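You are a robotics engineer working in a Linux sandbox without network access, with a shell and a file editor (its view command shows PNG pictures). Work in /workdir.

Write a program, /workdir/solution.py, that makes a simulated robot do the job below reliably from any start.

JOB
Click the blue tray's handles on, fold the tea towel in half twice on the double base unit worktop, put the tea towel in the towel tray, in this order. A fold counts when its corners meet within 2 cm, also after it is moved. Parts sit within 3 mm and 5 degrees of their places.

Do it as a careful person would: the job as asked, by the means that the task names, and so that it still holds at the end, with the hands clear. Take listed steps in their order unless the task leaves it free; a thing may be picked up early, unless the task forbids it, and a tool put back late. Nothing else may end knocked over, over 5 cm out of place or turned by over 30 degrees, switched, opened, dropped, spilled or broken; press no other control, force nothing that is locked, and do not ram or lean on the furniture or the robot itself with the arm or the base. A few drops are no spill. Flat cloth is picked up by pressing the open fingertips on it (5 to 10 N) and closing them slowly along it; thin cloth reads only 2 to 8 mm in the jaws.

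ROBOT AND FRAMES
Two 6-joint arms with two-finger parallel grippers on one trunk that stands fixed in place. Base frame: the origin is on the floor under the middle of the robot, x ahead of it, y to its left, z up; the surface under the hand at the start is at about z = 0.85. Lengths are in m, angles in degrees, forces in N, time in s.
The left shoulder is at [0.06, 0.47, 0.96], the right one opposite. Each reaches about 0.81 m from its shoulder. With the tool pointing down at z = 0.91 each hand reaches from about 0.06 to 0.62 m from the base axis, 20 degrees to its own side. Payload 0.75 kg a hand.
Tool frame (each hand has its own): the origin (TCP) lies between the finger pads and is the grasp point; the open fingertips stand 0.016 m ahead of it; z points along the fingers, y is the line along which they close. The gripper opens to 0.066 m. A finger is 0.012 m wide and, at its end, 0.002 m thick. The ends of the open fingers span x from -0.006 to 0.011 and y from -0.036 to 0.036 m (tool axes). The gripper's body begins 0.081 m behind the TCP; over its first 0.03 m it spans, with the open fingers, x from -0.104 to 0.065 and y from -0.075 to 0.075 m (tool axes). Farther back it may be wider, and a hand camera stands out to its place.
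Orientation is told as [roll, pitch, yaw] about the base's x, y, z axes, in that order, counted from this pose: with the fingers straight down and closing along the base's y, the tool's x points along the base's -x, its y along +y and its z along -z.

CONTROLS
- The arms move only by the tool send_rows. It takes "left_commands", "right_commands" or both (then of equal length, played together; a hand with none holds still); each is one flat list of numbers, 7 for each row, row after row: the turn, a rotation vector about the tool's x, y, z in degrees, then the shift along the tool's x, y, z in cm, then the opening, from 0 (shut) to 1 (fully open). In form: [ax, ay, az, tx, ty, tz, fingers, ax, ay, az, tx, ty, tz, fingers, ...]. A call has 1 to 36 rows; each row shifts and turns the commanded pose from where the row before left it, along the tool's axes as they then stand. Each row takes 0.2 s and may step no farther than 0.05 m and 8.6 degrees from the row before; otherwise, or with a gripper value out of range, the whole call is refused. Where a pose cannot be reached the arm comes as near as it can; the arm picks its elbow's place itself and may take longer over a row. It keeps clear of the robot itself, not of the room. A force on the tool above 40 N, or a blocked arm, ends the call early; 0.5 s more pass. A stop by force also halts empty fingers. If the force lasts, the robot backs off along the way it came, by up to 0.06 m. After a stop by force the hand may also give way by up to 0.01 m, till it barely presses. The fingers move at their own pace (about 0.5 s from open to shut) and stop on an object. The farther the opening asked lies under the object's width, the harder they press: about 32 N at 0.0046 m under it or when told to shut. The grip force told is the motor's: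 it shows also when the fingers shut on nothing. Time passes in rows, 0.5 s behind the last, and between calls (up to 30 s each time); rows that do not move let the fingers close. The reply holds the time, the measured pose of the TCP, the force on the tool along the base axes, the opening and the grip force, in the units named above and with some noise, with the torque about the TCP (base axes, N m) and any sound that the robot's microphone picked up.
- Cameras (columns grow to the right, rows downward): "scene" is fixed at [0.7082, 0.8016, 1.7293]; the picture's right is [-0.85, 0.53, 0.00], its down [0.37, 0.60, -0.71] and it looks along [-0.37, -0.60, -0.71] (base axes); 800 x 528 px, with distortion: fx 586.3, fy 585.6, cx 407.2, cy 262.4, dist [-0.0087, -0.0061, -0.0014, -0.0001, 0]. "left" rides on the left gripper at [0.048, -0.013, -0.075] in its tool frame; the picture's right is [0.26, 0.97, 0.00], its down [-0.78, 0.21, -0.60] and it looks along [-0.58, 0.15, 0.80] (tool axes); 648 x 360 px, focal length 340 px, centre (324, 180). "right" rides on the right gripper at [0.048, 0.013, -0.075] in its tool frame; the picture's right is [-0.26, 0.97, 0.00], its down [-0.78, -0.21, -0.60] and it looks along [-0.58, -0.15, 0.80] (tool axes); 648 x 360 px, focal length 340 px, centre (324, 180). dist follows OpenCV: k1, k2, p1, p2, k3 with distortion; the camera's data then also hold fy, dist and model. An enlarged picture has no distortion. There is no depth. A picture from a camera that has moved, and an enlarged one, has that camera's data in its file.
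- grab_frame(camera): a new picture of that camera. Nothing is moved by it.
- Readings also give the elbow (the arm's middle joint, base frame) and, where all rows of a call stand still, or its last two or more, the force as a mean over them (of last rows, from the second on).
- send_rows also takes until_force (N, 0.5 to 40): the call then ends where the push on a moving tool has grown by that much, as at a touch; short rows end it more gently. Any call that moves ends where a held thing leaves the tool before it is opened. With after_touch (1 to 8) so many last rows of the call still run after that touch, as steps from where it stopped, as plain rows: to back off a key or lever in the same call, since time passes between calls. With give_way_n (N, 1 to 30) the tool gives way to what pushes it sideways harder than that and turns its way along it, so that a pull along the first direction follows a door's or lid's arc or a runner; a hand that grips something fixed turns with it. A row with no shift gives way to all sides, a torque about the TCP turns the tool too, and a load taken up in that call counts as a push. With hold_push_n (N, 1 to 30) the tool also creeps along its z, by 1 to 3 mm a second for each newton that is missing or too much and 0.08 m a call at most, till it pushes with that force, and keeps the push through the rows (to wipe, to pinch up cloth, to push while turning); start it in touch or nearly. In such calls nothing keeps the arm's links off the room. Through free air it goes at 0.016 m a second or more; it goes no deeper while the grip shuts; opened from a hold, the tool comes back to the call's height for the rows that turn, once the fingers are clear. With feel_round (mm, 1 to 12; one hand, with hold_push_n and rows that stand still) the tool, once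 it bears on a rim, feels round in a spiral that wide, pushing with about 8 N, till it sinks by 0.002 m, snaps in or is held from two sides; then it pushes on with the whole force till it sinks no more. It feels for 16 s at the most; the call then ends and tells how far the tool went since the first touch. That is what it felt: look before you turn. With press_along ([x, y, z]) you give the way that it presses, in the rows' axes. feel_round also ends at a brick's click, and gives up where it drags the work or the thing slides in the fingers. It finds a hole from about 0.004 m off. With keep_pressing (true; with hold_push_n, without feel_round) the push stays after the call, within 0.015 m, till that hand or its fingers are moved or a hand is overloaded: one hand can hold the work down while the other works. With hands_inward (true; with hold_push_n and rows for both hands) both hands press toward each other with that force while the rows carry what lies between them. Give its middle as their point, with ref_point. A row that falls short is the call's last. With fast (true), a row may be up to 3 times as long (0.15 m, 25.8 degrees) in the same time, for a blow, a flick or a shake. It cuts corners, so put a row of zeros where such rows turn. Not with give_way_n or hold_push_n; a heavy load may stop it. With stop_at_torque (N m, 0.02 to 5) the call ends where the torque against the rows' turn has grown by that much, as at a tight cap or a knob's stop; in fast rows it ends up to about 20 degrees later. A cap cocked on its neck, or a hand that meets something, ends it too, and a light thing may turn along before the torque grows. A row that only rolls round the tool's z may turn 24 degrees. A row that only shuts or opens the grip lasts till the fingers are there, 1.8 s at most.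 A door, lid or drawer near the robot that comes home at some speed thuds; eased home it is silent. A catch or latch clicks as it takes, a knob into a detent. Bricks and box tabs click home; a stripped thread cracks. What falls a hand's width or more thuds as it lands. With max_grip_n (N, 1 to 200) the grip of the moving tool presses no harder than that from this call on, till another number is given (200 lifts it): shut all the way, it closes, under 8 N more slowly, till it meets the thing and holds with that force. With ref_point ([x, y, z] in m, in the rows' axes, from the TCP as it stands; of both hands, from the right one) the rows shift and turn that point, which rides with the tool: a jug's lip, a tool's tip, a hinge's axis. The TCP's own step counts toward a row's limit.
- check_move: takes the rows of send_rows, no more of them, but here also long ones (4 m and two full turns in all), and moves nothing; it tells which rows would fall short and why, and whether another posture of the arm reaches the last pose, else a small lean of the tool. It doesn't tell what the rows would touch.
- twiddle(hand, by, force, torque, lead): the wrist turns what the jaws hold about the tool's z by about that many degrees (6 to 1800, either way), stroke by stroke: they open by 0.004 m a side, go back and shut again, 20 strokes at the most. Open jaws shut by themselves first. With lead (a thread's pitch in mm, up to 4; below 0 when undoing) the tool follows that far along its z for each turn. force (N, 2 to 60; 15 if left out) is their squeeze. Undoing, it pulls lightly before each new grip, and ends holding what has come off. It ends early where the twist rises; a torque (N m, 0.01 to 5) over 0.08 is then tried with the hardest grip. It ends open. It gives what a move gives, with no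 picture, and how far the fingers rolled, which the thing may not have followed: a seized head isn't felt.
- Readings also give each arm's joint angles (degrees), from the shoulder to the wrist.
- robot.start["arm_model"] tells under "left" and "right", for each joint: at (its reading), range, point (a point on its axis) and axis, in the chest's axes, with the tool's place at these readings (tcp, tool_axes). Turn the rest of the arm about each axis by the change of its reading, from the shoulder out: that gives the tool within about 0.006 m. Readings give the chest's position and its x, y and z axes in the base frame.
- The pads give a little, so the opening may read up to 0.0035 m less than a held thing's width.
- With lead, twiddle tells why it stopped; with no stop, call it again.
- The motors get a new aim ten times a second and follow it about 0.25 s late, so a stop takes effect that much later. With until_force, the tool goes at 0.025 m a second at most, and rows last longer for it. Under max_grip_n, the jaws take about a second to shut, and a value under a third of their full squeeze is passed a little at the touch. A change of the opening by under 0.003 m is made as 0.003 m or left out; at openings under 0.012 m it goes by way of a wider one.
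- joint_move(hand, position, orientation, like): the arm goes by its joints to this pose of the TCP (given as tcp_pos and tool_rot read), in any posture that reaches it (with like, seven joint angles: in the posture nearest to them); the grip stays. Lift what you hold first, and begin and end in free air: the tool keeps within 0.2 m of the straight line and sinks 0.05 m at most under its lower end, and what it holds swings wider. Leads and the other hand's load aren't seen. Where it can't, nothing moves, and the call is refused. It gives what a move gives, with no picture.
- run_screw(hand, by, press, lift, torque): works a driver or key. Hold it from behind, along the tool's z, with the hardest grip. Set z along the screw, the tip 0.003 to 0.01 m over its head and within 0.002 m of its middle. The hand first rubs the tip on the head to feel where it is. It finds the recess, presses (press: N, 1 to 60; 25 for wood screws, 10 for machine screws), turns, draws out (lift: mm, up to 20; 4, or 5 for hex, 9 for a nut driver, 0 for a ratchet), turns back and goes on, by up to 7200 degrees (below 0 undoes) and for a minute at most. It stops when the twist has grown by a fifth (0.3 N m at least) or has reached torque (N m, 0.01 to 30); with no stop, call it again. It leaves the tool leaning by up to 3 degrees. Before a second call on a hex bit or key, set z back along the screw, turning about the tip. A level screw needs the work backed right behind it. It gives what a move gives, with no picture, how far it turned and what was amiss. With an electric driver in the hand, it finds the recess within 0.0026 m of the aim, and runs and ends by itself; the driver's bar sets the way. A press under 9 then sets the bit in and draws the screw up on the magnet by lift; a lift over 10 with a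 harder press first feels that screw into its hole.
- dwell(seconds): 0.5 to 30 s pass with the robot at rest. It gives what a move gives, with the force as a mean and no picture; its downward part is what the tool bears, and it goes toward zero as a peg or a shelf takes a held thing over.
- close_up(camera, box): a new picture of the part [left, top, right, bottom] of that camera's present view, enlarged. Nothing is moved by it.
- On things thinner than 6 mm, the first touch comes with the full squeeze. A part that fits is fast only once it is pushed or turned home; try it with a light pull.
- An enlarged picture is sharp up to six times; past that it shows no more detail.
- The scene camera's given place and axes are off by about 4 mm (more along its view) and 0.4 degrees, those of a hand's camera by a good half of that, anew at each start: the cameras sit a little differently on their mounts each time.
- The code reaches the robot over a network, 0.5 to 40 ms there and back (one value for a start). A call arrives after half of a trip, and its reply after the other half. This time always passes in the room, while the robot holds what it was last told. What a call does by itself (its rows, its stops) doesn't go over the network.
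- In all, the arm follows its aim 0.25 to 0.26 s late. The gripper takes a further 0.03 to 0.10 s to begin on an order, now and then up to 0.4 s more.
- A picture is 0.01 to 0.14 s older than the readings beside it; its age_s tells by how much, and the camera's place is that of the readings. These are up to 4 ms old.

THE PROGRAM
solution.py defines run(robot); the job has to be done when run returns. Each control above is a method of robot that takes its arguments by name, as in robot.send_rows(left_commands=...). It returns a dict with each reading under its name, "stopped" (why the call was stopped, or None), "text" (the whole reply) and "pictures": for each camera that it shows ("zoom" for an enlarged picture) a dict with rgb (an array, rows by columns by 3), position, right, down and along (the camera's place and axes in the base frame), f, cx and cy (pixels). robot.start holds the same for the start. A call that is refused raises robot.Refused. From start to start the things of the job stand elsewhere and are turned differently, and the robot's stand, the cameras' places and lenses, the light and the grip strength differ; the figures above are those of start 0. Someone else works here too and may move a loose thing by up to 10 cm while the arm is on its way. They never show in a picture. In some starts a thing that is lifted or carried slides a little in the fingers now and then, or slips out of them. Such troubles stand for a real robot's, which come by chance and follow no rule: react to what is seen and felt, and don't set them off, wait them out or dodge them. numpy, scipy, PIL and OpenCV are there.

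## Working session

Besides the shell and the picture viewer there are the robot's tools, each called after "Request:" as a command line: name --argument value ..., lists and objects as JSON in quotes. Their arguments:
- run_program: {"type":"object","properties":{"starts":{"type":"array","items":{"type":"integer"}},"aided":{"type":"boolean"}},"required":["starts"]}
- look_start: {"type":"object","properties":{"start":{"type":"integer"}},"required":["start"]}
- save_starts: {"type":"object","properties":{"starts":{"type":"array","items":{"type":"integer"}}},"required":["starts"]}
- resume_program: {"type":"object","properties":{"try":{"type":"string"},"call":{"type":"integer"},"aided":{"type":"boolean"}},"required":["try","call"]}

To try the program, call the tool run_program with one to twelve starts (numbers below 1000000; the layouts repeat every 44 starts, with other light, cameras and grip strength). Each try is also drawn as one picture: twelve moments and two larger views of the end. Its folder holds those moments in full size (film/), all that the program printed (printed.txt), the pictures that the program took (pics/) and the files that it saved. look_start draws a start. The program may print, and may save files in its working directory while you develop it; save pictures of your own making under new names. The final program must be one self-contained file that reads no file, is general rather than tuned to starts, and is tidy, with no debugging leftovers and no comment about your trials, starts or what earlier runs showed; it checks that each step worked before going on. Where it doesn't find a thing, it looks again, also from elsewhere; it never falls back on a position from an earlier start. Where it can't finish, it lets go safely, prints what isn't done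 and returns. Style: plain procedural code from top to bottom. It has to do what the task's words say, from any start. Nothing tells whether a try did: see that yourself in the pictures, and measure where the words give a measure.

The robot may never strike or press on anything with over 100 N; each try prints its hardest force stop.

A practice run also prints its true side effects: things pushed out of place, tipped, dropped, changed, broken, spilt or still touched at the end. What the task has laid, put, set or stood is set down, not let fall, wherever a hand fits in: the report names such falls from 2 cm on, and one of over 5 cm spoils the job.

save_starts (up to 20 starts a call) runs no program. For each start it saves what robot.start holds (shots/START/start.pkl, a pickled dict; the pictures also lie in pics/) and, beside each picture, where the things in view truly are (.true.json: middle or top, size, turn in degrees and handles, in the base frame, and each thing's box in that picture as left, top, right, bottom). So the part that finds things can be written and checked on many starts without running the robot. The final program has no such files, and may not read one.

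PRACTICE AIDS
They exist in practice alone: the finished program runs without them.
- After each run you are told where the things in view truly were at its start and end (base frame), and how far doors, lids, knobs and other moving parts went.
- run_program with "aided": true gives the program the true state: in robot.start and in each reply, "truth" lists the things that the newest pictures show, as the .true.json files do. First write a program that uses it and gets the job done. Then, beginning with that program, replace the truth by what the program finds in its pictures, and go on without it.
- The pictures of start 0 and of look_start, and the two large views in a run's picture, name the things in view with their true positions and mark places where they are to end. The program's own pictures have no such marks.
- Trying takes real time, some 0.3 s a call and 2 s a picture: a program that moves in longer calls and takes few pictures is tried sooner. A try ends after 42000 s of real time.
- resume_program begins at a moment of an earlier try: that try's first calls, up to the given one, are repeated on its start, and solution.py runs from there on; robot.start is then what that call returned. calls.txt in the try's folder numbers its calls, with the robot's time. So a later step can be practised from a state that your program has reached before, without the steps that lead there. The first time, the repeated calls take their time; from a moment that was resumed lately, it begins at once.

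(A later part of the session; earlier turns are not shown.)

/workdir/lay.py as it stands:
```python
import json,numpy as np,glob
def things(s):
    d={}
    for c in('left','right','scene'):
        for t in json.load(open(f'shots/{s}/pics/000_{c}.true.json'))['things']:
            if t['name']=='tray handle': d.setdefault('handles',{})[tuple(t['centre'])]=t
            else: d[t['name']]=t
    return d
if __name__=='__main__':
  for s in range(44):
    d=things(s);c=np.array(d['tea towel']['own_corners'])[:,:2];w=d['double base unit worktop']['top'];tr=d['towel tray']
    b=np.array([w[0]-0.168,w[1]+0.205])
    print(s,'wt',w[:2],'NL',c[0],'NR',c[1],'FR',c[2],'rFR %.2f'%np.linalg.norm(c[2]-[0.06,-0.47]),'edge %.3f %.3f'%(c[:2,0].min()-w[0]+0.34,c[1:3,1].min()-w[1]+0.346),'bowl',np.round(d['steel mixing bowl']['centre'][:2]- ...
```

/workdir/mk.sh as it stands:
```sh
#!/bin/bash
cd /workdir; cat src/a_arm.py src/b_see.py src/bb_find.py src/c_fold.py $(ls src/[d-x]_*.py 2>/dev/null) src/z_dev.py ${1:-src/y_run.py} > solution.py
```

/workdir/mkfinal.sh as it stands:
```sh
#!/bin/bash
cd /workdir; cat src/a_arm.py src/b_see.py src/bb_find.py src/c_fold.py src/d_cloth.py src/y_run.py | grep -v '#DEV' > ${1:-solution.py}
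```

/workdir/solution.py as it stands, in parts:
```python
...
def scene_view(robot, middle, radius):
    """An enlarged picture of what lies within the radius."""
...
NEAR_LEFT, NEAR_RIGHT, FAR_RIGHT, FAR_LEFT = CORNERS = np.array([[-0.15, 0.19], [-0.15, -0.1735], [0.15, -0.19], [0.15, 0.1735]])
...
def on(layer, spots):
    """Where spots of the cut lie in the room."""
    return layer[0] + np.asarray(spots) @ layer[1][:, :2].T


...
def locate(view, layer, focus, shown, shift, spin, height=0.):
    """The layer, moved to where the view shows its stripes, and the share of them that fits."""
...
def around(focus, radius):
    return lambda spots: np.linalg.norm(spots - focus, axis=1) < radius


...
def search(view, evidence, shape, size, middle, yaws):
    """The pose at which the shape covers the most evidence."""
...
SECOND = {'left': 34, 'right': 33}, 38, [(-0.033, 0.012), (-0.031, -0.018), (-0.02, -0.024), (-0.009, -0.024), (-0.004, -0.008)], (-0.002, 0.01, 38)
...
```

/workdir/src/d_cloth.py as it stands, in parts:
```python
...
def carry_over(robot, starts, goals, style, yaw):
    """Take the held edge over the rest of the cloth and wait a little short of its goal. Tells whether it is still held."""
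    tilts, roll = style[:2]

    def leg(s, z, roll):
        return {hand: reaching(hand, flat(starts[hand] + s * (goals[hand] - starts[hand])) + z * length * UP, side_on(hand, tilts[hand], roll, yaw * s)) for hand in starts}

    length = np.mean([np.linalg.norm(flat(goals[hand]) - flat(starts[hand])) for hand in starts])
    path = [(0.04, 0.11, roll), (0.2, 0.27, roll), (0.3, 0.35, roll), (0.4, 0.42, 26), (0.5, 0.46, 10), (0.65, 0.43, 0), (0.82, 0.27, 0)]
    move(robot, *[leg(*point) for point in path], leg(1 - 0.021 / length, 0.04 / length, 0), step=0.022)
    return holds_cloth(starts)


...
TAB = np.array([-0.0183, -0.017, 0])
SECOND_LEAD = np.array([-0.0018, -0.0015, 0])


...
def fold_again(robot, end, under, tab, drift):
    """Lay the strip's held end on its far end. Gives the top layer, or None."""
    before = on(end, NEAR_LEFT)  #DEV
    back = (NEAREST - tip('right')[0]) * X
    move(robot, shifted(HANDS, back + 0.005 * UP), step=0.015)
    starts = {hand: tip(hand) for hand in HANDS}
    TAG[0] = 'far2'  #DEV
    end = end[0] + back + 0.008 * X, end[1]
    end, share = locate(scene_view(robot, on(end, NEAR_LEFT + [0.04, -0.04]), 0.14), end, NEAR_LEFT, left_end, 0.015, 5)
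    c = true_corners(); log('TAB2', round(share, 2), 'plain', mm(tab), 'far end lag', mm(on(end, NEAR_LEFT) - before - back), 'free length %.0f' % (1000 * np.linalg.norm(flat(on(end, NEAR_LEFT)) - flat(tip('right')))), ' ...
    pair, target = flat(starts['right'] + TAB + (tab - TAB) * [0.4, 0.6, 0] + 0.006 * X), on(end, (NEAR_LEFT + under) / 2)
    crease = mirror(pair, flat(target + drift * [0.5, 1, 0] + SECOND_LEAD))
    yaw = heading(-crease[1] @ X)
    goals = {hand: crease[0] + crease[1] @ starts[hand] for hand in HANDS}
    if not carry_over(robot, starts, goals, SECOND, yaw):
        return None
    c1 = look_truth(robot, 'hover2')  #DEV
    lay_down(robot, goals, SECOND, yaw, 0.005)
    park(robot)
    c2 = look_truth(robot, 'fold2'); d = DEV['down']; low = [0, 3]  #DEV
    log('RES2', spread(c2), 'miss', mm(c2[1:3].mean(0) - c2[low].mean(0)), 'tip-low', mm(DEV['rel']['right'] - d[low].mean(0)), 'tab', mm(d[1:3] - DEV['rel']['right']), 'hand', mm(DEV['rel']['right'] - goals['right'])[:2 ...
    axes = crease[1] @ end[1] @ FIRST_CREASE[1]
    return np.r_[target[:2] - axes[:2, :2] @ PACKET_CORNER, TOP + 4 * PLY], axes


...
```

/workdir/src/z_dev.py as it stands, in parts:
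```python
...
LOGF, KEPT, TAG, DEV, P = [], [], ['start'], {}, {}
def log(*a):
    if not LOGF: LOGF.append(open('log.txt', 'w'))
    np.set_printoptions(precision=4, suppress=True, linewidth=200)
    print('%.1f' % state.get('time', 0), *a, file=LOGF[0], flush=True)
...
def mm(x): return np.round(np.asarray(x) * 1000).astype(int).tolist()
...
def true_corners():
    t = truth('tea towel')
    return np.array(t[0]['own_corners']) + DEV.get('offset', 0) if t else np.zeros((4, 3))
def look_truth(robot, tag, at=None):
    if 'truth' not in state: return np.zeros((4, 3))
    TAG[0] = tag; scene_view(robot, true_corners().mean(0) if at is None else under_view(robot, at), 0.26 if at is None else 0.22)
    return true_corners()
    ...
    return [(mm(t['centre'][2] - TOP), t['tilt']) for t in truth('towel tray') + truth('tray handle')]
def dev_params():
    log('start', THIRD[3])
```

```bash
cd /workdir; cp -r src src_040; python - <<'E'
p='src/d_cloth.py'; s=open(p).read()
s=s.replace("""(0.5, 0.46, 10), (0.65, 0.43, 0), (0.82, 0.27, 0)]
""","""(0.5, 0.46, 10), (0.65, 0.43, 0), (0.82, 0.27, 0)]
    if style is SECOND: path[3:6] = P['apex']  #DEV
""")
s=s.replace("""    c1 = look_truth(robot, 'hover2')  #DEV
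""","""    TAG[0] = 'hover2'  #DEV
    dragged, share = locate(scene_view(robot, on(end, NEAR_LEFT + [0.04, -0.04]), 0.14), (end[0] + DRAG, end[1]), NEAR_LEFT, around(NEAR_LEFT, 0.05), 0.004, 1)
    c1 = true_corners(); log('HOVER', round(share, 2), mm(on(dragged, NEAR_LEFT) - on(end, NEAR_LEFT)))  #DEV
    if share > 0.8:
        goals = {hand: goal + on(dragged, NEAR_LEFT) - on(end, NEAR_LEFT) - DRAG for hand, goal in goals.items()}
""")
s=s.replace("""SECOND_LEAD = np.array([-0.0018, -0.0015, 0])
""","""SECOND_LEAD = np.array([-0.0018, -0.001, 0])
DRAG = np.array([0.004, 0.0025, 0])
""")
open(p,'w').write(s)
p='src/z_dev.py'; s=open(p).read()
s=s[:s.index("def dev_params():")]+"""def dev_params():
    n = int(re.search(r'start(\\d+)', os.getcwd()).group(1))
    P['apex'] = [[(0.4, 0.43, 26), (0.5, 0.48, 10), (0.58, 0.475, 4), (0.7, 0.41, 0)], [(0.4, 0.44, 26), (0.5, 0.5, 10), (0.57, 0.495, 4), (0.7, 0.41, 0)]][n % 2]
    log('start', n % 2)
"""
open(p,'w').write(s)
E
./mk.sh; python -m py_compile solution.py; LIM=0.006 python dry.py 0 7 14 2>&1 | tail -20
```

```text
-- 0 calls 107 t 226
    singular left 5 #82 fold_again/carry_over; tray right 2 #104 lay_in_tray
-- 7 calls 111 t 227
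    bowl left 6 #67 fold_once/carry_over; singular left 4 #82 take_strip_end/take; tray right 2 #108 lay_in_tray
-- 14 calls 107 t 228
    tray right 2 #65 fold_once/lay_down; tray right 5 #71 take_strip_end/slide; singular left 0 #82 fold_again/carry_over; tray right 2 #85 fold_again/lay_down; tray right 1 #104 lay_in_tray
```

```bash
cd /workdir; grep -n -i "singular" -B6 -A3 dry.py | head -60; cp solution.py /tmp/new.py; cp runs/040_start2024/solution.py solution.py; LIM=0.006 python dry.py 0 7 14 2>&1 | tail; cp /tmp/new.py solution.py; grep -h STOP runs/03[89]*/log.txt runs/040*/log.txt | cut -c1-200 | head
```

```text
38-                p=p+R@row[3:6]/100
39-                if 'feel_edge' in s.where and p[2]<0.86 and p[0]>s.w[0]-0.35-0.011: s.lag=p[0]-(s.w[0]-0.35-0.011)
40-                else: s.lag=0
41-                R=R@Rot.from_rotvec(row[:3],degrees=True).as_matrix();s.g[h]=row[6]
42-                q2=inverse(S,h,p,R,q)
43-                if q2 is None or q2[3]>168: s.note('UNREACHABLE '+h,-1,0)
44:                else: s.note('singular '+h,(abs(q2[5])-8)/1000,0.011);q=q2
45-                cur[h]=[p,R,q]
46-                if os.environ.get('Q') and os.environ['Q'] in s.where and h==os.environ.get('QH','left') and i%2==0: print(s.where,i,np.round(p,3),np.round(q[[0,1,3,4,5,6]]).astype(int))
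47-            C={h:cloud(*cur[h][:2],s.g[h]) for h in S.HANDS}
-- 0 calls 107 t 225
    singular left 5 #82 fold_again/carry_over; tray right 2 #104 lay_in_tray
-- 7 calls 111 t 227
    bowl left 6 #67 fold_once/carry_over; singular left 4 #82 take_strip_end/take; tray right 2 #108 lay_in_tray
-- 14 calls 107 t 228
    tray right 2 #65 fold_once/lay_down; tray right 5 #71 take_strip_end/slide; singular left 0 #82 fold_again/carry_over; tray right 2 #85 fold_again/lay_down; tray right 1 #104 lay_in_tray
132.2    STOP None | left hand out of reach, approached as far as the arm can: row 1 (row 1: the arm would meet the robot's body; short by 0.009 m and 0.0 degrees)
133.0    STOP None | left hand out of reach, approached as far as the arm can: row 1 (row 1: the arm would meet the robot's body; short by 0.005 m and 0.0 degrees)
126.8    STOP None | left hand out of reach, approached as far as the arm can: row 1 (row 1: the arm would meet the robot's body; short by 0.006 m and 0.0 degrees)
123.6    STOP None | left hand out of reach, approached as far as the arm can: row 1 (row 1: the arm would meet the robot's body; short by 0.011 m and 0.0 degrees)
146.2    STOP None | left hand out of reach, approached as far as the arm can: row 1 (row 1: the arm would meet the robot's body; short by 0.006 m and 0.0 degrees)
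216.8    STOP None | left hand out of reach, approached as far as the arm can: row 1 (row 1: the arm would meet the robot's body; short by 0.012 m and 0.0 degrees)
130.9    STOP None | left hand out of reach, approached as far as the arm can: row 1 (row 1: the arm would meet the robot's body; short by 0.007 m and 0.0 degrees)
142.5    STOP None | left hand out of reach, approached as far as the arm can: row 1 (row 1: the arm would meet the robot's body; short by 0.007 m and 0.0 degrees)
129.6    STOP None | left hand out of reach, approached as far as the arm can: row 1 (row 1: the arm would meet the robot's body; short by 0.005 m and 0.0 degrees)
130.4    STOP None | left hand out of reach, approached as far as the arm can: row 1 (row 1: the arm would meet the robot's body; short by 0.018 m and 1.0 degrees)
```

Request:
run_program --starts '[2024,2027,2030,2033,2036,2039,2042,2045,2048,2051,2054,2057]' --aided true

```text
start 2024: the program ran to its end; ended at 298 s after 188 calls; force stops 0; side effects: none; picture: runs/041_start2024/film.png
truly, at the start (base frame, m): towel tray middle [0.385, -0.274, 0.876], turned -87.0 degrees; tray handle middle [0.372, -0.22, 0.877], turned -91.0 degrees; tray handle middle [0.377, -0.309, 0.877], turned -83.0 degrees; tea towel middle [0.467, 0.098, 0.851], its own corners [[0.305, 0.292, 0.855], [0.31, -0.071, 0.854], [0.611, -0.084, 0.852], [0.606, 0.28, 0.851]], 100% lying open; double base unit worktop top [0.598, 0.235, 0.85], turned -90.0 degrees; cloth tray top [0.385, -0.274, 0.854], turned -87.0 degrees; kettle switch middle [0.6, -0.319, 0.888], turned to 0.0 degrees (shut 0.0, open 14.0); kettle lid middle [0.709, -0.304, 1.065], turned to -0.0 degrees (shut 0.0, open 82.0); mug middle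 [0.59, -0.49, 0.897], turned -120.0 degrees; electric kettle middle [0.699, -0.33, 0.964], turned -110.0 degrees
truly, at the end (base frame, m): towel tray middle [0.384, -0.273, 0.876], turned -87.0 degrees; tray handle middle [0.379, -0.146, 0.913], turned -88.0 degrees; tray handle middle [0.39, -0.401, 0.913], turned -88.0 degrees; tea towel middle [0.392, -0.269, 0.86], its own corners [[0.469, -0.173, 0.855], [0.461, -0.186, 0.86], [0.464, -0.175, 0.864], [0.466, -0.188, 0.855]], 28% lying open; double base unit worktop top [0.598, 0.235, 0.85], turned -90.0 degrees; cloth tray top [0.384, -0.273, 0.854], turned -87.0 degrees; steel mixing bowl middle [0.43, 0.44, 0.912], turned -90.0 degrees
truly, parts that move: kettle switch turns from 0 (shut) to 14 (open) degrees: 0 at the start, 0 to 0 on the way, 0 at the end; kettle lid turns from 0 (shut) to 82 (open) degrees: -0 at the start, -0 to -0 on the way, -0 at the end; food waste caddy lid turns from 0 (shut) to 108 (open) degrees: -0 at the start, -0 to -0 on the way, -0 at the end; right double base unit door turns from 0 (shut) to 108 (open) degrees: 0 at the start, 0 to 0 on the way, 0 at the end; food waste caddy handle turns from -94 (shut) to 94 (open) degrees: -94 at the start, -94 to -94 on the way, -94 at the end; left double base unit door turns from 0 (shut) to 108 (open) degrees: 0 at the start, 0 to 0 on the way, 0 at the end; top drawer slides from 0 (shut) to 565 (open) mm: 0 at the start, 0 to 0 on the way, 0 at the end; second drawer slides from 0 (shut) to 565 (open) mm: 0 at the start, 0 to 0 on the way, 0 at the end

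start 2027: the program ran to its end; ended at 292 s after 192 calls; force stops 0; side effects: none; picture: runs/041_start2027/film.png
truly, at the start (base frame, m): towel tray middle [0.404, -0.266, 0.876], turned -91.0 degrees; tray handle middle [0.395, -0.211, 0.877], turned -95.0 degrees; tray handle middle [0.393, -0.301, 0.877], turned -87.0 degrees; tea towel middle [0.469, 0.101, 0.851], its own corners [[0.287, 0.276, 0.855], [0.333, -0.085, 0.854], [0.632, -0.064, 0.852], [0.587, 0.297, 0.851]], 100% lying open; double base unit worktop top [0.598, 0.235, 0.85], turned -90.0 degrees; cloth tray top [0.404, -0.266, 0.854], turned -91.0 degrees; steel mixing bowl middle [0.43, 0.44, 0.912], turned -90.0 degrees; kettle switch middle [0.6, -0.319, 0.888], turned to 0.0 degrees (shut 0.0, open 14.0)
truly, at the end (base frame, m): towel tray middle [0.403, -0.269, 0.876], turned -91.0 degrees; tray handle middle [0.406, -0.141, 0.913], turned -91.0 degrees; tray handle middle [0.401, -0.396, 0.913], turned -91.0 degrees; tea towel middle [0.403, -0.268, 0.86], its own corners [[0.481, -0.177, 0.856], [0.473, -0.186, 0.861], [0.483, -0.182, 0.865], [0.473, -0.189, 0.855]], 28% lying open; double base unit worktop top [0.598, 0.235, 0.85], turned -90.0 degrees; cloth tray top [0.403, -0.269, 0.854], turned -91.0 degrees; steel mixing bowl middle [0.43, 0.44, 0.912], turned -90.0 degrees
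truly, parts that move: kettle switch turns from 0 (shut) to 14 (open) degrees: 0 at the start, 0 to 0 on the way, 0 at the end; food waste caddy lid turns from 0 (shut) to 108 (open) degrees: -0 at the start, -0 to -0 on the way, -0 at the end; right double base unit door turns from 0 (shut) to 108 (open) degrees: 0 at the start, 0 to 0 on the way, 0 at the end; kettle lid turns from 0 (shut) to 82 (open) degrees: -0 at the start, -0 to -0 on the way, -0 at the end; food waste caddy handle turns from -94 (shut) to 94 (open) degrees: -94 at the start, -94 to -94 on the way, -94 at the end; left double base unit door turns from 0 (shut) to 108 (open) degrees: 0 at the start, 0 to 0 on the way, 0 at the end; top drawer slides from 0 (shut) to 565 (open) mm: 0 at the start, 0 to 0 on the way, 0 at the end; second drawer slides from 0 (shut) to 565 (open) mm: 0 at the start, 0 to 0 on the way, 0 at the end

start 2030: the program ran to its end; ended at 301 s after 188 calls; force stops 0; side effects: none; picture: runs/041_start2030/film.png
truly, at the start (base frame, m): towel tray middle [0.394, -0.27, 0.876], turned -87.0 degrees; tray handle middle [0.381, -0.216, 0.877], turned -91.0 degrees; tray handle middle [0.385, -0.306, 0.877], turned -83.0 degrees; tea towel middle [0.449, 0.099, 0.851], its own corners [[0.27, 0.277, 0.855], [0.309, -0.084, 0.854], [0.609, -0.068, 0.852], [0.571, 0.293, 0.851]], 100% lying open; double base unit worktop top [0.598, 0.235, 0.85], turned -90.0 degrees; cloth tray top [0.394, -0.27, 0.854], turned -87.0 degrees; kettle switch middle [0.6, -0.319, 0.888], turned to 0.0 degrees (shut 0.0, open 14.0); kettle lid middle [0.709, -0.303, 1.065], turned to -0.0 degrees (shut 0.0, open 82.0)
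truly, at the end (base frame, m): towel tray middle [0.394, -0.271, 0.876], turned -87.0 degrees; tray handle middle [0.387, -0.143, 0.913], turned -87.0 degrees; tray handle middle [0.401, -0.399, 0.913], turned -87.0 degrees; tea towel middle [0.399, -0.267, 0.859], its own corners [[0.472, -0.171, 0.856], [0.465, -0.182, 0.859], [0.474, -0.174, 0.863], [0.47, -0.185, 0.855]], 29% lying open; double base unit worktop top [0.598, 0.235, 0.85], turned -90.0 degrees; cloth tray top [0.394, -0.271, 0.854], turned -87.0 degrees; steel mixing bowl middle [0.43, 0.44, 0.912], turned -90.0 degrees
truly, parts that move: kettle switch turns from 0 (shut) to 14 (open) degrees: 0 at the start, 0 to 0 on the way, 0 at the end; kettle lid turns from 0 (shut) to 82 (open) degrees: -0 at the start, -0 to -0 on the way, -0 at the end; food waste caddy lid turns from 0 (shut) to 108 (open) degrees: -0 at the start, -0 to -0 on the way, -0 at the end; food waste caddy handle turns from -94 (shut) to 94 (open) degrees: -94 at the start, -94 to -94 on the way, -94 at the end; right double base unit door turns from 0 (shut) to 108 (open) degrees: 0 at the start, 0 to 0 on the way, 0 at the end; left double base unit door turns from 0 (shut) to 108 (open) degrees: 0 at the start, 0 to 0 on the way, 0 at the end; top drawer slides from 0 (shut) to 565 (open) mm: 0 at the start, 0 to 0 on the way, 0 at the end; second drawer slides from 0 (shut) to 565 (open) mm: 0 at the start, 0 to 0 on the way, 0 at the end

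start 2033: the program ran to its end; ended at 287 s after 182 calls; force stops 0; side effects: none; picture: runs/041_start2033/film.png
truly, at the start (base frame, m): towel tray middle [0.384, -0.285, 0.876], turned -86.0 degrees; tray handle middle [0.37, -0.23, 0.877], turned -90.0 degrees; tray handle middle [0.377, -0.32, 0.877], turned -82.0 degrees; tea towel middle [0.494, 0.096, 0.851], its own corners [[0.317, 0.276, 0.855], [0.352, -0.086, 0.854], [0.652, -0.072, 0.852], [0.618, 0.289, 0.851]], 100% lying open; double base unit worktop top [0.598, 0.235, 0.85], turned -90.0 degrees; cloth tray top [0.384, -0.285, 0.854], turned -86.0 degrees; kettle switch middle [0.6, -0.319, 0.888], turned to 0.0 degrees (shut 0.0, open 14.0); kettle lid middle [0.709, -0.303, 1.065], turned to -0.0 degrees (shut 0.0, open 82.0); mug middle [0.59, -0.49, 0.897], turned -120.0 degrees; electric kettle middle [0.699, -0.33, 0.964], turned -110.0 degrees; kettle base middle [0.71, -0.3, 0.861], turned -110.0 degrees
truly, at the end (base frame, m): towel tray middle [0.384, -0.284, 0.876], turned -86.0 degrees; tray handle middle [0.376, -0.156, 0.913], turned -86.0 degrees; tray handle middle [0.393, -0.412, 0.913], turned -86.0 degrees; tea towel middle [0.38, -0.29, 0.859], its own corners [[0.452, -0.192, 0.855], [0.448, -0.205, 0.86], [0.451, -0.196, 0.864], [0.45, -0.207, 0.855]], 28% lying open; double base unit worktop top [0.598, 0.235, 0.85], turned -90.0 degrees; cloth tray top [0.384, -0.284, 0.854], turned -86.0 degrees; steel mixing bowl middle [0.43, 0.44, 0.912], turned -90.0 degrees
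truly, parts that move: kettle switch turns from 0 (shut) to 14 (open) degrees: 0 at the start, 0 to 0 on the way, 0 at the end; kettle lid turns from 0 (shut) to 82 (open) degrees: -0 at the start, -0 to -0 on the way, -0 at the end; food waste caddy lid turns from 0 (shut) to 108 (open) degrees: -0 at the start, -0 to -0 on the way, -0 at the end; right double base unit door turns from 0 (shut) to 108 (open) degrees: 0 at the start, 0 to 0 on the way, 0 at the end; food waste caddy handle turns from -94 (shut) to 94 (open) degrees: -94 at the start, -94 to -94 on the way, -94 at the end; left double base unit door turns from 0 (shut) to 108 (open) degrees: 0 at the start, 0 to 0 on the way, 0 at the end; top drawer slides from 0 (shut) to 565 (open) mm: 0 at the start, 0 to 0 on the way, 0 at the end; second drawer slides from 0 (shut) to 565 (open) mm: 0 at the start, 0 to 0 on the way, 0 at the end

start 2036: the program ran to its end; ended at 286 s after 183 calls; force stops 0; side effects: none; picture: runs/041_start2036/film.png
truly, at the start (base frame, m): towel tray middle [0.386, -0.29, 0.876], turned -87.0 degrees; tray handle middle [0.373, -0.235, 0.877], turned -91.0 degrees; tray handle middle [0.378, -0.325, 0.877], turned -83.0 degrees; tea towel middle [0.472, 0.096, 0.851], its own corners [[0.311, 0.291, 0.855], [0.314, -0.072, 0.854], [0.615, -0.086, 0.852], [0.612, 0.277, 0.851]], 100% lying open; double base unit worktop top [0.598, 0.235, 0.85], turned -90.0 degrees; cloth tray top [0.386, -0.29, 0.854], turned -87.0 degrees; kettle switch middle [0.6, -0.319, 0.888], turned to 0.0 degrees (shut 0.0, open 14.0); mug middle [0.59, -0.49, 0.897], turned -120.0 degrees; kettle lid middle [0.709, -0.304, 1.065], turned to -0.0 degrees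 (shut 0.0, open 82.0); electric kettle middle [0.699, -0.33, 0.964], turned -110.0 degrees; kettle base middle [0.71, -0.3, 0.861], turned -110.0 degrees; tumbler middle [0.62, -0.65, 0.896], turned -90.0 degrees; steel mixing bowl middle [0.43, 0.44, 0.912], turned -90.0 degrees
truly, at the end (base frame, m): towel tray middle [0.386, -0.29, 0.876], turned -87.0 degrees; tray handle middle [0.379, -0.163, 0.913], turned -87.0 degrees; tray handle middle [0.393, -0.418, 0.913], turned -87.0 degrees; tea towel middle [0.385, -0.289, 0.859], its own corners [[0.456, -0.195, 0.855], [0.454, -0.203, 0.86], [0.463, -0.199, 0.864], [0.451, -0.209, 0.855]], 29% lying open; double base unit worktop top [0.598, 0.235, 0.85], turned -90.0 degrees; cloth tray top [0.386, -0.29, 0.854], turned -87.0 degrees; steel mixing bowl middle [0.43, 0.44, 0.912], turned -90.0 degrees
truly, parts that move: kettle switch turns from 0 (shut) to 14 (open) degrees: 0 at the start, 0 to 0 on the way, 0 at the end; kettle lid turns from 0 (shut) to 82 (open) degrees: -0 at the start, -0 to -0 on the way, -0 at the end; food waste caddy lid turns from 0 (shut) to 108 (open) degrees: -0 at the start, -0 to -0 on the way, -0 at the end; food waste caddy handle turns from -94 (shut) to 94 (open) degrees: -94 at the start, -94 to -94 on the way, -94 at the end; left double base unit door turns from 0 (shut) to 108 (open) degrees: 0 at the start, 0 to 0 on the way, 0 at the end; right double base unit door turns from 0 (shut) to 108 (open) degrees: 0 at the start, 0 to 0 on the way, 0 at the end; top drawer slides from 0 (shut) to 565 (open) mm: 0 at the start, 0 to 0 on the way, 0 at the end; second drawer slides from 0 (shut) to 565 (open) mm: 0 at the start, 0 to 0 on the way, 0 at the end

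start 2039: the program ran to its end; ended at 285 s after 183 calls; force stops 0; side effects: none; picture: runs/041_start2039/film.png
truly, at the start (base frame, m): towel tray middle [0.39, -0.334, 0.876], turned -96.0 degrees; tray handle middle [0.386, -0.279, 0.877], turned -100.0 degrees; tray handle middle [0.376, -0.368, 0.877], turned -92.0 degrees; tea towel middle [0.473, 0.039, 0.851], its own corners [[0.291, 0.213, 0.855], [0.336, -0.147, 0.854], [0.636, -0.125, 0.852], [0.591, 0.235, 0.851]], 100% lying open; double base unit worktop top [0.598, 0.185, 0.85], turned -90.0 degrees; cloth tray top [0.39, -0.334, 0.854], turned -96.0 degrees; steel mixing bowl middle [0.43, 0.39, 0.912], turned -90.0 degrees; food waste caddy lid middle [0.729, 0.38, 1.045], turned to -0.0 degrees (shut 0.0, open 108.0); kettle switch middle [0.6, -0.369, 0.888], turned to 0.0 degrees (shut 0.0, open 14.0); food waste caddy middle [0.73, 0.38, 0.944], turned -90.0 degrees; kettle lid middle [0.709, -0.354, 1.065], turned to -0.0 degrees (shut 0.0, open 82.0); mug middle [0.59, -0.54, 0.897], turned -120.0 degrees; electric kettle middle [0.699, -0.38, 0.964], turned -110.0 degrees; food waste caddy handle middle [0.824, 0.38, 1.003], turned to -94.0 degrees (shut -94.0, open 94.0)
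truly, at the end (base frame, m): towel tray middle [0.39, -0.336, 0.876], turned -96.0 degrees; tray handle middle [0.403, -0.209, 0.913], turned -96.0 degrees; tray handle middle [0.377, -0.463, 0.913], turned -96.0 degrees; tea towel middle [0.394, -0.343, 0.861], its own corners [[0.484, -0.261, 0.856], [0.469, -0.264, 0.86], [0.478, -0.259, 0.864], [0.476, -0.273, 0.855]], 27% lying open; double base unit worktop top [0.598, 0.185, 0.85], turned -90.0 degrees; cloth tray top [0.39, -0.336, 0.854], turned -96.0 degrees; steel mixing bowl middle [0.43, 0.39, 0.912], turned -90.0 degrees
truly, parts that move: food waste caddy lid turns from 0 (shut) to 108 (open) degrees: -0 at the start, -0 to -0 on the way, -0 at the end; kettle switch turns from 0 (shut) to 14 (open) degrees: 0 at the start, 0 to 0 on the way, 0 at the end; kettle lid turns from 0 (shut) to 82 (open) degrees: -0 at the start, -0 to -0 on the way, -0 at the end; food waste caddy handle turns from -94 (shut) to 94 (open) degrees: -94 at the start, -94 to -94 on the way, -94 at the end; right double base unit door turns from 0 (shut) to 108 (open) degrees: 0 at the start, 0 to 0 on the way, 0 at the end; left double base unit door turns from 0 (shut) to 108 (open) degrees: 0 at the start, 0 to 0 on the way, 0 at the end; top drawer slides from 0 (shut) to 565 (open) mm: 0 at the start, 0 to 0 on the way, 0 at the end; second drawer slides from 0 (shut) to 565 (open) mm: 0 at the start, 0 to 0 on the way, 0 at the end

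start 2042: the program ran to its end; ended at 282 s after 179 calls; force stops 0; side effects: none; picture: runs/041_start2042/film.png
truly, at the start (base frame, m): towel tray middle [0.392, -0.287, 0.876], turned -85.0 degrees; tray handle middle [0.377, -0.233, 0.877], turned -89.0 degrees; tray handle middle [0.385, -0.322, 0.877], turned -81.0 degrees; tea towel middle [0.484, 0.099, 0.851], its own corners [[0.316, 0.288, 0.855], [0.333, -0.075, 0.854], [0.633, -0.078, 0.852], [0.617, 0.285, 0.851]], 100% lying open; double base unit worktop top [0.598, 0.235, 0.85], turned -90.0 degrees; cloth tray top [0.392, -0.287, 0.854], turned -85.0 degrees; kettle switch middle [0.6, -0.319, 0.888], turned to 0.0 degrees (shut 0.0, open 14.0); kettle lid middle [0.709, -0.303, 1.065], turned to -0.0 degrees (shut 0.0, open 82.0); mug middle [0.59, -0.49, 0.897], turned -120.0 degrees
truly, at the end (base frame, m): towel tray middle [0.392, -0.287, 0.876], turned -85.0 degrees; tray handle middle [0.381, -0.159, 0.913], turned -85.0 degrees; tray handle middle [0.403, -0.414, 0.913], turned -85.0 degrees; tea towel middle [0.391, -0.288, 0.859], its own corners [[0.464, -0.192, 0.855], [0.458, -0.203, 0.86], [0.461, -0.192, 0.864], [0.463, -0.206, 0.855]], 29% lying open; double base unit worktop top [0.598, 0.235, 0.85], turned -90.0 degrees; cloth tray top [0.392, -0.287, 0.854], turned -85.0 degrees; steel mixing bowl middle [0.43, 0.44, 0.912], turned -90.0 degrees
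truly, parts that move: kettle switch turns from 0 (shut) to 14 (open) degrees: 0 at the start, 0 to 0 on the way, 0 at the end; kettle lid turns from 0 (shut) to 82 (open) degrees: -0 at the start, -0 to -0 on the way, -0 at the end; food waste caddy lid turns from 0 (shut) to 108 (open) degrees: -0 at the start, -0 to -0 on the way, -0 at the end; food waste caddy handle turns from -94 (shut) to 94 (open) degrees: -94 at the start, -94 to -94 on the way, -94 at the end; left double base unit door turns from 0 (shut) to 108 (open) degrees: 0 at the start, 0 to 0 on the way, 0 at the end; right double base unit door turns from 0 (shut) to 108 (open) degrees: 0 at the start, 0 to 0 on the way, 0 at the end; top drawer slides from 0 (shut) to 565 (open) mm: 0 at the start, 0 to 0 on the way, 0 at the end; second drawer slides from 0 (shut) to 565 (open) mm: 0 at the start, 0 to 0 on the way, 0 at the end

start 2045: the program ran to its end; ended at 290 s after 184 calls; force stops 0; side effects: none; picture: runs/041_start2045/film.png
truly, at the start (base frame, m): towel tray middle [0.382, -0.345, 0.876], turned -93.0 degrees; tray handle middle [0.375, -0.289, 0.877], turned -97.0 degrees; tray handle middle [0.37, -0.379, 0.877], turned -89.0 degrees; tea towel middle [0.445, 0.045, 0.851], its own corners [[0.285, 0.24, 0.855], [0.287, -0.123, 0.854], [0.586, -0.138, 0.852], [0.586, 0.225, 0.851]], 100% lying open; double base unit worktop top [0.598, 0.185, 0.85], turned -90.0 degrees; cloth tray top [0.382, -0.345, 0.854], turned -93.0 degrees; kettle switch middle [0.6, -0.369, 0.888], turned to 0.0 degrees (shut 0.0, open 14.0); kettle lid middle [0.709, -0.354, 1.065], turned to -0.0 degrees (shut 0.0, open 82.0); steel mixing bowl middle [0.43,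 0.39, 0.912], turned -90.0 degrees
truly, at the end (base frame, m): towel tray middle [0.379, -0.346, 0.876], turned -93.0 degrees; tray handle middle [0.387, -0.218, 0.913], turned -93.0 degrees; tray handle middle [0.372, -0.474, 0.913], turned -93.0 degrees; tea towel middle [0.381, -0.347, 0.861], its own corners [[0.464, -0.26, 0.855], [0.455, -0.265, 0.86], [0.462, -0.259, 0.862], [0.456, -0.273, 0.855]], 27% lying open; double base unit worktop top [0.598, 0.185, 0.85], turned -90.0 degrees; cloth tray top [0.379, -0.346, 0.854], turned -93.0 degrees; steel mixing bowl middle [0.43, 0.39, 0.912], turned -90.0 degrees; mug middle [0.59, -0.54, 0.897], turned -120.0 degrees
truly, parts that move: kettle switch turns from 0 (shut) to 14 (open) degrees: 0 at the start, 0 to 0 on the way, 0 at the end; kettle lid turns from 0 (shut) to 82 (open) degrees: -0 at the start, -0 to -0 on the way, -0 at the end; right double base unit door turns from 0 (shut) to 108 (open) degrees: 0 at the start, 0 to 0 on the way, 0 at the end; food waste caddy lid turns from 0 (shut) to 108 (open) degrees: -0 at the start, -0 to -0 on the way, -0 at the end; food waste caddy handle turns from -94 (shut) to 94 (open) degrees: -94 at the start, -94 to -94 on the way, -94 at the end; left double base unit door turns from 0 (shut) to 108 (open) degrees: 0 at the start, 0 to 0 on the way, 0 at the end; top drawer slides from 0 (shut) to 565 (open) mm: 0 at the start, 0 to 0 on the way, 0 at the end; second drawer slides from 0 (shut) to 565 (open) mm: 0 at the start, 0 to 0 on the way, 0 at the end

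start 2048: the program ran to its end; ended at 298 s after 191 calls; force stops 0; side effects: none; picture: runs/041_start2048/film.png
truly, at the start (base frame, m): towel tray middle [0.382, -0.271, 0.876], turned -89.0 degrees; tray handle middle [0.372, -0.216, 0.877], turned -93.0 degrees; tray handle middle [0.373, -0.306, 0.877], turned -85.0 degrees; tea towel middle [0.428, 0.099, 0.851], its own corners [[0.262, 0.289, 0.855], [0.275, -0.074, 0.854], [0.576, -0.079, 0.852], [0.563, 0.284, 0.851]], 100% lying open; double base unit worktop top [0.598, 0.235, 0.85], turned -90.0 degrees; cloth tray top [0.382, -0.271, 0.854], turned -89.0 degrees; kettle switch middle [0.6, -0.319, 0.888], turned to 0.0 degrees (shut 0.0, open 14.0); kettle lid middle [0.709, -0.304, 1.065], turned to -0.0 degrees (shut 0.0, open 82.0); steel mixing bowl middle [0.43, 0.44, 0.912], turned -90.0 degrees
truly, at the end (base frame, m): towel tray middle [0.382, -0.274, 0.876], turned -89.0 degrees; tray handle middle [0.38, -0.146, 0.913], turned -89.0 degrees; tray handle middle [0.385, -0.402, 0.913], turned -89.0 degrees; tea towel middle [0.39, -0.274, 0.861], its own corners [[0.467, -0.181, 0.855], [0.459, -0.189, 0.861], [0.465, -0.183, 0.864], [0.462, -0.194, 0.855]], 27% lying open; double base unit worktop top [0.598, 0.235, 0.85], turned -90.0 degrees; cloth tray top [0.382, -0.274, 0.854], turned -89.0 degrees; steel mixing bowl middle [0.43, 0.44, 0.912], turned -90.0 degrees
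truly, parts that move: kettle switch turns from 0 (shut) to 14 (open) degrees: 0 at the start, 0 to 0 on the way, 0 at the end; kettle lid turns from 0 (shut) to 82 (open) degrees: -0 at the start, -0 to -0 on the way, -0 at the end; food waste caddy lid turns from 0 (shut) to 108 (open) degrees: -0 at the start, -0 to -0 on the way, -0 at the end; food waste caddy handle turns from -94 (shut) to 94 (open) degrees: -94 at the start, -94 to -94 on the way, -94 at the end; right double base unit door turns from 0 (shut) to 108 (open) degrees: 0 at the start, 0 to 0 on the way, 0 at the end; left double base unit door turns from 0 (shut) to 108 (open) degrees: 0 at the start, 0 to 0 on the way, 0 at the end; top drawer slides from 0 (shut) to 565 (open) mm: 0 at the start, 0 to 0 on the way, 0 at the end; second drawer slides from 0 (shut) to 565 (open) mm: 0 at the start, 0 to 0 on the way, 0 at the end

start 2051: the program ran to its end; ended at 299 s after 198 calls; force stops 0; side effects: none; picture: runs/041_start2051/film.png
truly, at the start (base frame, m): towel tray middle [0.437, -0.371, 0.876], turned -84.0 degrees; tray handle middle [0.421, -0.317, 0.877], turned -88.0 degrees; tray handle middle [0.431, -0.407, 0.877], turned -80.0 degrees; tea towel middle [0.48, 0.042, 0.851], its own corners [[0.299, 0.218, 0.855], [0.342, -0.143, 0.854], [0.642, -0.124, 0.852], [0.6, 0.237, 0.851]], 100% lying open; double base unit worktop top [0.648, 0.185, 0.85], turned -90.0 degrees; cloth tray top [0.437, -0.371, 0.854], turned -84.0 degrees; steel mixing bowl middle [0.48, 0.39, 0.912], turned -90.0 degrees; food waste caddy lid middle [0.779, 0.38, 1.045], turned to -0.0 degrees (shut 0.0, open 108.0); food waste caddy middle [0.78, 0.38, 0.944],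 turned -90.0 degrees
truly, at the end (base frame, m): towel tray middle [0.436, -0.371, 0.876], turned -84.0 degrees; tray handle middle [0.422, -0.244, 0.913], turned -83.0 degrees; tray handle middle [0.45, -0.499, 0.913], turned -84.0 degrees; tea towel middle [0.435, -0.374, 0.859], its own corners [[0.506, -0.274, 0.855], [0.503, -0.293, 0.86], [0.508, -0.284, 0.865], [0.506, -0.289, 0.855]], 28% lying open; double base unit worktop top [0.648, 0.185, 0.85], turned -90.0 degrees; cloth tray top [0.436, -0.371, 0.854], turned -84.0 degrees; steel mixing bowl middle [0.48, 0.39, 0.912], turned -90.0 degrees
truly, parts that move: food waste caddy lid turns from 0 (shut) to 108 (open) degrees: -0 at the start, -0 to -0 on the way, -0 at the end; kettle switch turns from 0 (shut) to 14 (open) degrees: 0 at the start, 0 to 0 on the way, 0 at the end; kettle lid turns from 0 (shut) to 82 (open) degrees: -0 at the start, -0 to -0 on the way, -0 at the end; food waste caddy handle turns from -94 (shut) to 94 (open) degrees: -94 at the start, -94 to -94 on the way, -94 at the end; left double base unit door turns from 0 (shut) to 108 (open) degrees: 0 at the start, 0 to 0 on the way, 0 at the end; right double base unit door turns from 0 (shut) to 108 (open) degrees: 0 at the start, 0 to 0 on the way, 0 at the end; top drawer slides from 0 (shut) to 565 (open) mm: 0 at the start, 0 to 0 on the way, 0 at the end; second drawer slides from 0 (shut) to 565 (open) mm: 0 at the start, 0 to 0 on the way, 0 at the end

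start 2054: the program ran to its end; ended at 297 s after 188 calls; force stops 0; side effects: none; picture: runs/041_start2054/film.png
truly, at the start (base frame, m): towel tray middle [0.382, -0.266, 0.876], turned -92.0 degrees; tray handle middle [0.375, -0.211, 0.877], turned -96.0 degrees; tray handle middle [0.371, -0.301, 0.877], turned -88.0 degrees; tea towel middle [0.428, 0.102, 0.851], its own corners [[0.259, 0.29, 0.855], [0.278, -0.073, 0.854], [0.578, -0.074, 0.852], [0.561, 0.289, 0.851]], 100% lying open; double base unit worktop top [0.598, 0.235, 0.85], turned -90.0 degrees; cloth tray top [0.382, -0.266, 0.854], turned -92.0 degrees; kettle switch middle [0.6, -0.319, 0.888], turned to 0.0 degrees (shut 0.0, open 14.0); kettle lid middle [0.709, -0.304, 1.065], turned to -0.0 degrees (shut 0.0, open 82.0); mug middle [0.59, -0.49, 0.897], turned -120.0 degrees; electric kettle middle [0.699, -0.33, 0.964], turned -110.0 degrees
truly, at the end (base frame, m): towel tray middle [0.385, -0.264, 0.876], turned -92.0 degrees; tray handle middle [0.389, -0.136, 0.913], turned -91.0 degrees; tray handle middle [0.381, -0.392, 0.913], turned -92.0 degrees; tea towel middle [0.384, -0.263, 0.861], its own corners [[0.464, -0.175, 0.855], [0.455, -0.18, 0.86], [0.462, -0.173, 0.862], [0.456, -0.186, 0.855]], 28% lying open; double base unit worktop top [0.598, 0.235, 0.85], turned -90.0 degrees; cloth tray top [0.385, -0.264, 0.854], turned -92.0 degrees; steel mixing bowl middle [0.43, 0.44, 0.912], turned -90.0 degrees
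truly, parts that move: kettle switch turns from 0 (shut) to 14 (open) degrees: 0 at the start, 0 to 0 on the way, 0 at the end; kettle lid turns from 0 (shut) to 82 (open) degrees: -0 at the start, -0 to -0 on the way, -0 at the end; food waste caddy lid turns from 0 (shut) to 108 (open) degrees: -0 at the start, -0 to -0 on the way, -0 at the end; food waste caddy handle turns from -94 (shut) to 94 (open) degrees: -94 at the start, -94 to -94 on the way, -94 at the end; left double base unit door turns from 0 (shut) to 108 (open) degrees: 0 at the start, 0 to 0 on the way, 0 at the end; right double base unit door turns from 0 (shut) to 108 (open) degrees: 0 at the start, 0 to 0 on the way, 0 at the end; top drawer slides from 0 (shut) to 565 (open) mm: 0 at the start, 0 to 0 on the way, 0 at the end; second drawer slides from 0 (shut) to 565 (open) mm: 0 at the start, 0 to 0 on the way, 0 at the end

start 2057: the program ran to its end; ended at 291 s after 190 calls; force stops 0; side effects: none; picture: runs/041_start2057/film.png
truly, at the start (base frame, m): towel tray middle [0.447, -0.378, 0.876], turned -93.0 degrees; tray handle middle [0.44, -0.322, 0.877], turned -97.0 degrees; tray handle middle [0.435, -0.412, 0.877], turned -89.0 degrees; tea towel middle [0.566, -0.008, 0.851], its own corners [[0.39, 0.173, 0.855], [0.422, -0.189, 0.854], [0.723, -0.178, 0.852], [0.691, 0.184, 0.851]], 100% lying open; double base unit worktop top [0.648, 0.135, 0.85], turned -90.0 degrees; cloth tray top [0.447, -0.378, 0.854], turned -93.0 degrees; steel mixing bowl middle [0.48, 0.34, 0.912], turned -90.0 degrees; kettle switch middle [0.65, -0.419, 0.888], turned to 0.0 degrees (shut 0.0, open 14.0); kettle lid middle [0.759, -0.404, 1.065], turned to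 -0.0 degrees (shut 0.0, open 82.0); mug middle [0.64, -0.59, 0.897], turned -120.0 degrees; food waste caddy lid middle [0.779, 0.33, 1.045], turned to -0.0 degrees (shut 0.0, open 108.0); electric kettle middle [0.749, -0.43, 0.964], turned -110.0 degrees; food waste caddy middle [0.78, 0.33, 0.944], turned -90.0 degrees
truly, at the end (base frame, m): towel tray middle [0.447, -0.378, 0.876], turned -93.0 degrees; tray handle middle [0.453, -0.25, 0.913], turned -93.0 degrees; tray handle middle [0.44, -0.506, 0.913], turned -93.0 degrees; tea towel middle [0.448, -0.379, 0.859], its own corners [[0.536, -0.297, 0.855], [0.526, -0.301, 0.859], [0.531, -0.294, 0.863], [0.529, -0.309, 0.855]], 29% lying open; double base unit worktop top [0.648, 0.135, 0.85], turned -90.0 degrees; cloth tray top [0.447, -0.378, 0.854], turned -93.0 degrees; steel mixing bowl middle [0.48, 0.34, 0.912], turned -90.0 degrees
truly, parts that move: kettle switch turns from 0 (shut) to 14 (open) degrees: 0 at the start, 0 to 0 on the way, 0 at the end; kettle lid turns from 0 (shut) to 82 (open) degrees: -0 at the start, -0 to -0 on the way, -0 at the end; food waste caddy lid turns from 0 (shut) to 108 (open) degrees: -0 at the start, -0 to -0 on the way, -0 at the end; food waste caddy handle turns from -94 (shut) to 94 (open) degrees: -94 at the start, -94 to -94 on the way, -94 at the end; right double base unit door turns from 0 (shut) to 108 (open) degrees: 0 at the start, 0 to 0 on the way, 0 at the end; left double base unit door turns from 0 (shut) to 108 (open) degrees: 0 at the start, 0 to 0 on the way, 0 at the end; top drawer slides from 0 (shut) to 565 (open) mm: 0 at the start, 0 to 0 on the way, 0 at the end; second drawer slides from 0 (shut) to 565 (open) mm: 0 at the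 start, 0 to 0 on the way, 0 at the end
```

```bash
cd /workdir; python st3.py 041 | cut -c1-200; python dec.py 041 | cut -c1-170; grep -h "UNDONE\|PACKET\|HOVER" runs/041_*/log.txt | paste - - -
```

```text
           f: along 0 1 2 | shift along 0 1 2 | shift across 0 1 2 | over | tabs held | tabs hang | sink | w | f e
041 2024   rt 0  13   2  13 |   0  -4  -4 |   4   2   5 |  28  21  32  17 |  29  21  34  12 |  28  20  33  12 |   0  -2  -1 | 0.0034 | 18.4 16.1
041 2027   rt 1  13   3  11 |   2  -1   0 |  -1   2   1 |  31  24  34  19 |  29  23  34  14 |  29  22  34  14 |   1   2   3 | 0.0038 | 16.3 15.8
041 2030   rt 0  13   1  13 |  -1  -2  -2 |   2   4   3 |  32  23  35  20 |  32  24  38  16 |  33  24  37  16 |   1   0  -1 | 0.0036 | 15.7 14.2
041 2033   rt 1  13   2  12 |  -0  -2  -3 |   3   2   4 |  30  22  33  18 |  29  21  34  13 |  29  21  33  12 |  -1   1   1 | 0.0037 | 18.6 15.1
041 2036   rt 0  14   6  15 |  -0   0   1 |   3   3   3 |  26  23  33  16 |  29  25  36   9 |  30  25  36  10 |   0   2  -1 | 0.0035 | 18.6 18.0
041 2039   rt 1  15   9  18 |  -1  -8  -7 |   2   5   3 |  25  21  31  13 |  22  20  31   5 |  23  20  31   6 |   2   2   4 | 0.0035 | 20.4 16.8
041 2042   rt 0  14   3  13 |  -2  -4  -3 |   2   0   2 |  29  21  32  17 |  24  18  30   9 |  23  16  28   7 |   0   3   6 | 0.0035 | 18.8 16.8
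041 2045   rt 1  14   7  16 |   1  -2  -2 |   0   4   4 |  24  21  31  13 |  25  22  33   7 |  26  22  33   8 |   0   2   1 | 0.0037 | 18.7 16.8
041 2048   rt 0  14   7  16 |  -1  -5  -5 |   3   4   5 |  28  24  34  16 |  29  26  36  12 |  30  27  37  13 |   0  -1   0 | 0.0035 | 18.5 14.5
041 2051   rt 1  13  -1   8 |  -2  -4  -3 |   1  -0   1 |  32  21  32  20 |  35  24  37  19 |  35  24  37  19 |   1  -1  -3 | 0.0035 | 17.8 19.9
041 2054   rt 0  14   6  14 |  -0  -2  -1 |  -1   1   4 |  26  21  31  15 |  26  20  32  10 |  26  20  31   9 |   0   2   1 | 0.0038 | 19.9 15.9
041 2057   rt 1  14   7  15 |  -0  -3  -3 |   2   3   5 |  27  23  31  16 |  30  25  35  12 |  29  25  35  12 |   2   1   0 | 0.0035 | 18.6 17.1
f mean [[13.618135373550027, 3.500006893388774, 0.08333333333333341], [4.266319623347856, 2.482992175990483, 5.583333333333339], [13.716744019607324, 1.4445147599535098, 10.833333333333345]] 
f sd [[0.6, 2.0, 0.3], [2.9, 2.3, 0.6], [2.4, 3.7, 1.8]]
                  mx    my    ex    ey   m1x   m1y   m2x   m2y    hx    hy   tex   tey   dnx   dny fallx fally   plx   ply   trx   trz  lagx  lagy   yaw  free
041_start2024    3.0   1.0   1.5   0.0   4.0   4.0   2.0  -1.0   1.0   1.0   9.5  -2.0  -2.0 -10.5  24.0  -6.5 -24.0 -13.0   1.0 -16.5   8.0   6.0  -8.4 354.0
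041_start2027   -2.0  -3.0   0.0  -2.5  12.0   8.0   6.0  -4.0  -1.0   1.0  12.3   0.7  -2.0  -9.5  24.0  -9.5 -25.0 -16.0   3.0 -18.0   3.0  -8.0 -16.9 353.0
041_start2030    0.0  -1.0   0.5  -2.0   5.0   4.0   5.0  -2.0  -1.0   2.0  10.1  -1.1   0.0  -4.0  22.0 -11.0 -22.0 -12.0  -3.5 -14.5   5.0   9.0  -8.3 354.0
041_start2033   -1.0  -1.0   0.5  -2.5   7.0   4.0   5.0  -3.0   0.0   2.0   9.3   3.5  -3.5  -8.0  21.5  -8.0 -20.0 -17.0  -0.5 -14.0   3.0  -1.0 -13.3 355.0
041_start2036   -1.0  -6.0  -1.0  -4.0   8.0   6.0   4.0  -2.0   2.0   2.0   6.5  -3.7  -3.0 -13.0  19.0  -9.0 -20.0 -16.0   4.0 -16.5   2.0  -2.0 -11.6 355.0
041_start2039    8.0   0.0   2.5   0.0   5.0   3.0  -1.0  -1.0   0.0   2.0  11.8  -0.8  -2.0 -12.5  25.0  -6.5 -23.0 -16.0   0.5 -16.5  10.0  10.0 -10.1 354.0
041_start2042    4.0   2.0   1.0  -0.5   2.0   2.0   2.0  -2.0   1.0   1.0  10.7   5.6   0.0  -4.0  23.0  -7.0 -23.0 -15.0  -3.5 -15.0   5.0  -1.0  -6.9 353.0
041_start2045    4.0  -3.0   0.5  -2.5   5.0   3.0   3.0  -3.0   0.0   2.0  12.9  -0.8  -1.0 -10.0  25.0  -7.0 -22.0 -14.0   2.5 -16.0   3.0  -4.0 -10.2 354.0
041_start2048    3.0  -3.0   0.5  -3.5   6.0   4.0   3.0   0.0   2.0   1.0  11.2   3.3  -1.0  -8.0  24.0  -6.0 -24.0 -15.0   1.0 -16.0   7.0   4.0 -10.0 355.0
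041_start2051   -5.0  -1.0   1.5  -3.0   8.0   4.0   6.0  -3.0  -1.0   2.0   7.6   1.8  -1.0  -4.5  18.0 -11.5 -21.0 -15.0  -1.5 -12.5   3.0   0.0 -13.8 356.0
041_start2054    3.0  -2.0   0.0  -2.0   6.0   5.0   1.0  -2.0   0.0   1.0  11.5   2.2  -2.0 -10.0  24.0  -7.0 -22.0 -17.0   2.0 -16.0   7.0   6.0 -10.4 353.0
041_start2057    5.0   0.0   1.0  -3.0   3.0   2.0   1.0  -1.0  -1.0   1.0  11.4   3.0  -2.0  -6.5  24.0  -5.5 -20.0 -13.0  -1.5 -13.0   4.0  -3.0  -9.6 354.0
mean             1.8  -1.4   0.7  -2.1   5.9   4.1   3.1  -2.0   0.2   1.5  10.4   1.0  -1.6  -8.4  22.8  -7.9 -22.2 -14.9   0.3 -15.4   5.0   1.3 -10.8 354.2
sd               3.4   2.1   0.9   1.3   2.5   1.6   2.1   1.1   1.1   0.5   1.8   2.6   1.0   3.0   2.2   1.9   1.6   1.6   2.3   1.5   2.4   5.3   2.6   0.9
corr along      0.50 -0.62 -0.34 -0.26  0.02  0.10 -0.44  0.32  0.44  0.04  0.32 -0.37 -0.23 -0.70  0.41  0.48 -0.01 -0.18  0.66 -0.54  0.15  0.02  0.10 -0.14
along 2.0866666666666664 1.9446907780473026
219.4 HOVER 1.0 [4, 3, 0]	236.5 PACKET [12, 0, 0] 0.8	297.7 UNDONE []
217.4 HOVER 0.92 [11, 4, 0]	229.7 PACKET [17, -5, 0] -1.2	292.1 UNDONE []
218.7 HOVER 0.88 [5, 3, 0]	236.7 PACKET [12, -6, 0] 0.3	300.6 UNDONE []
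213.2 HOVER 0.87 [7, 2, 0]	225.5 PACKET [14, -5, 0] -1.6	286.5 UNDONE []
212.9 HOVER 0.99 [8, 4, 0]	224.8 PACKET [15, -7, 0] -0.1	285.5 UNDONE []
211.1 HOVER 0.97 [5, 2, 0]	222.4 PACKET [14, -5, 0] 0.0	284.9 UNDONE []
202.4 HOVER 0.98 [2, 1, 0]	219.5 PACKET [11, -2, 0] 0.2	281.7 UNDONE []
211.4 HOVER 0.91 [4, 2, 0]	227.8 PACKET [12, -9, 0] -0.3	290.0 UNDONE []
218.9 HOVER 0.88 [5, 4, 0]	235.3 PACKET [15, -4, 0] 3.1	298.4 UNDONE []
214.2 HOVER 1.0 [5, 2, 0]	226.5 PACKET [12, -5, 0] -1.2	299.1 UNDONE []
219.1 HOVER 1.0 [5, 2, 0]	235.5 PACKET [14, -4, 0] 1.0	296.5 UNDONE []
213.1 HOVER 0.9 [3, 2, 0]	229.9 PACKET [11, -3, 0] -0.2	290.8 UNDONE []
```

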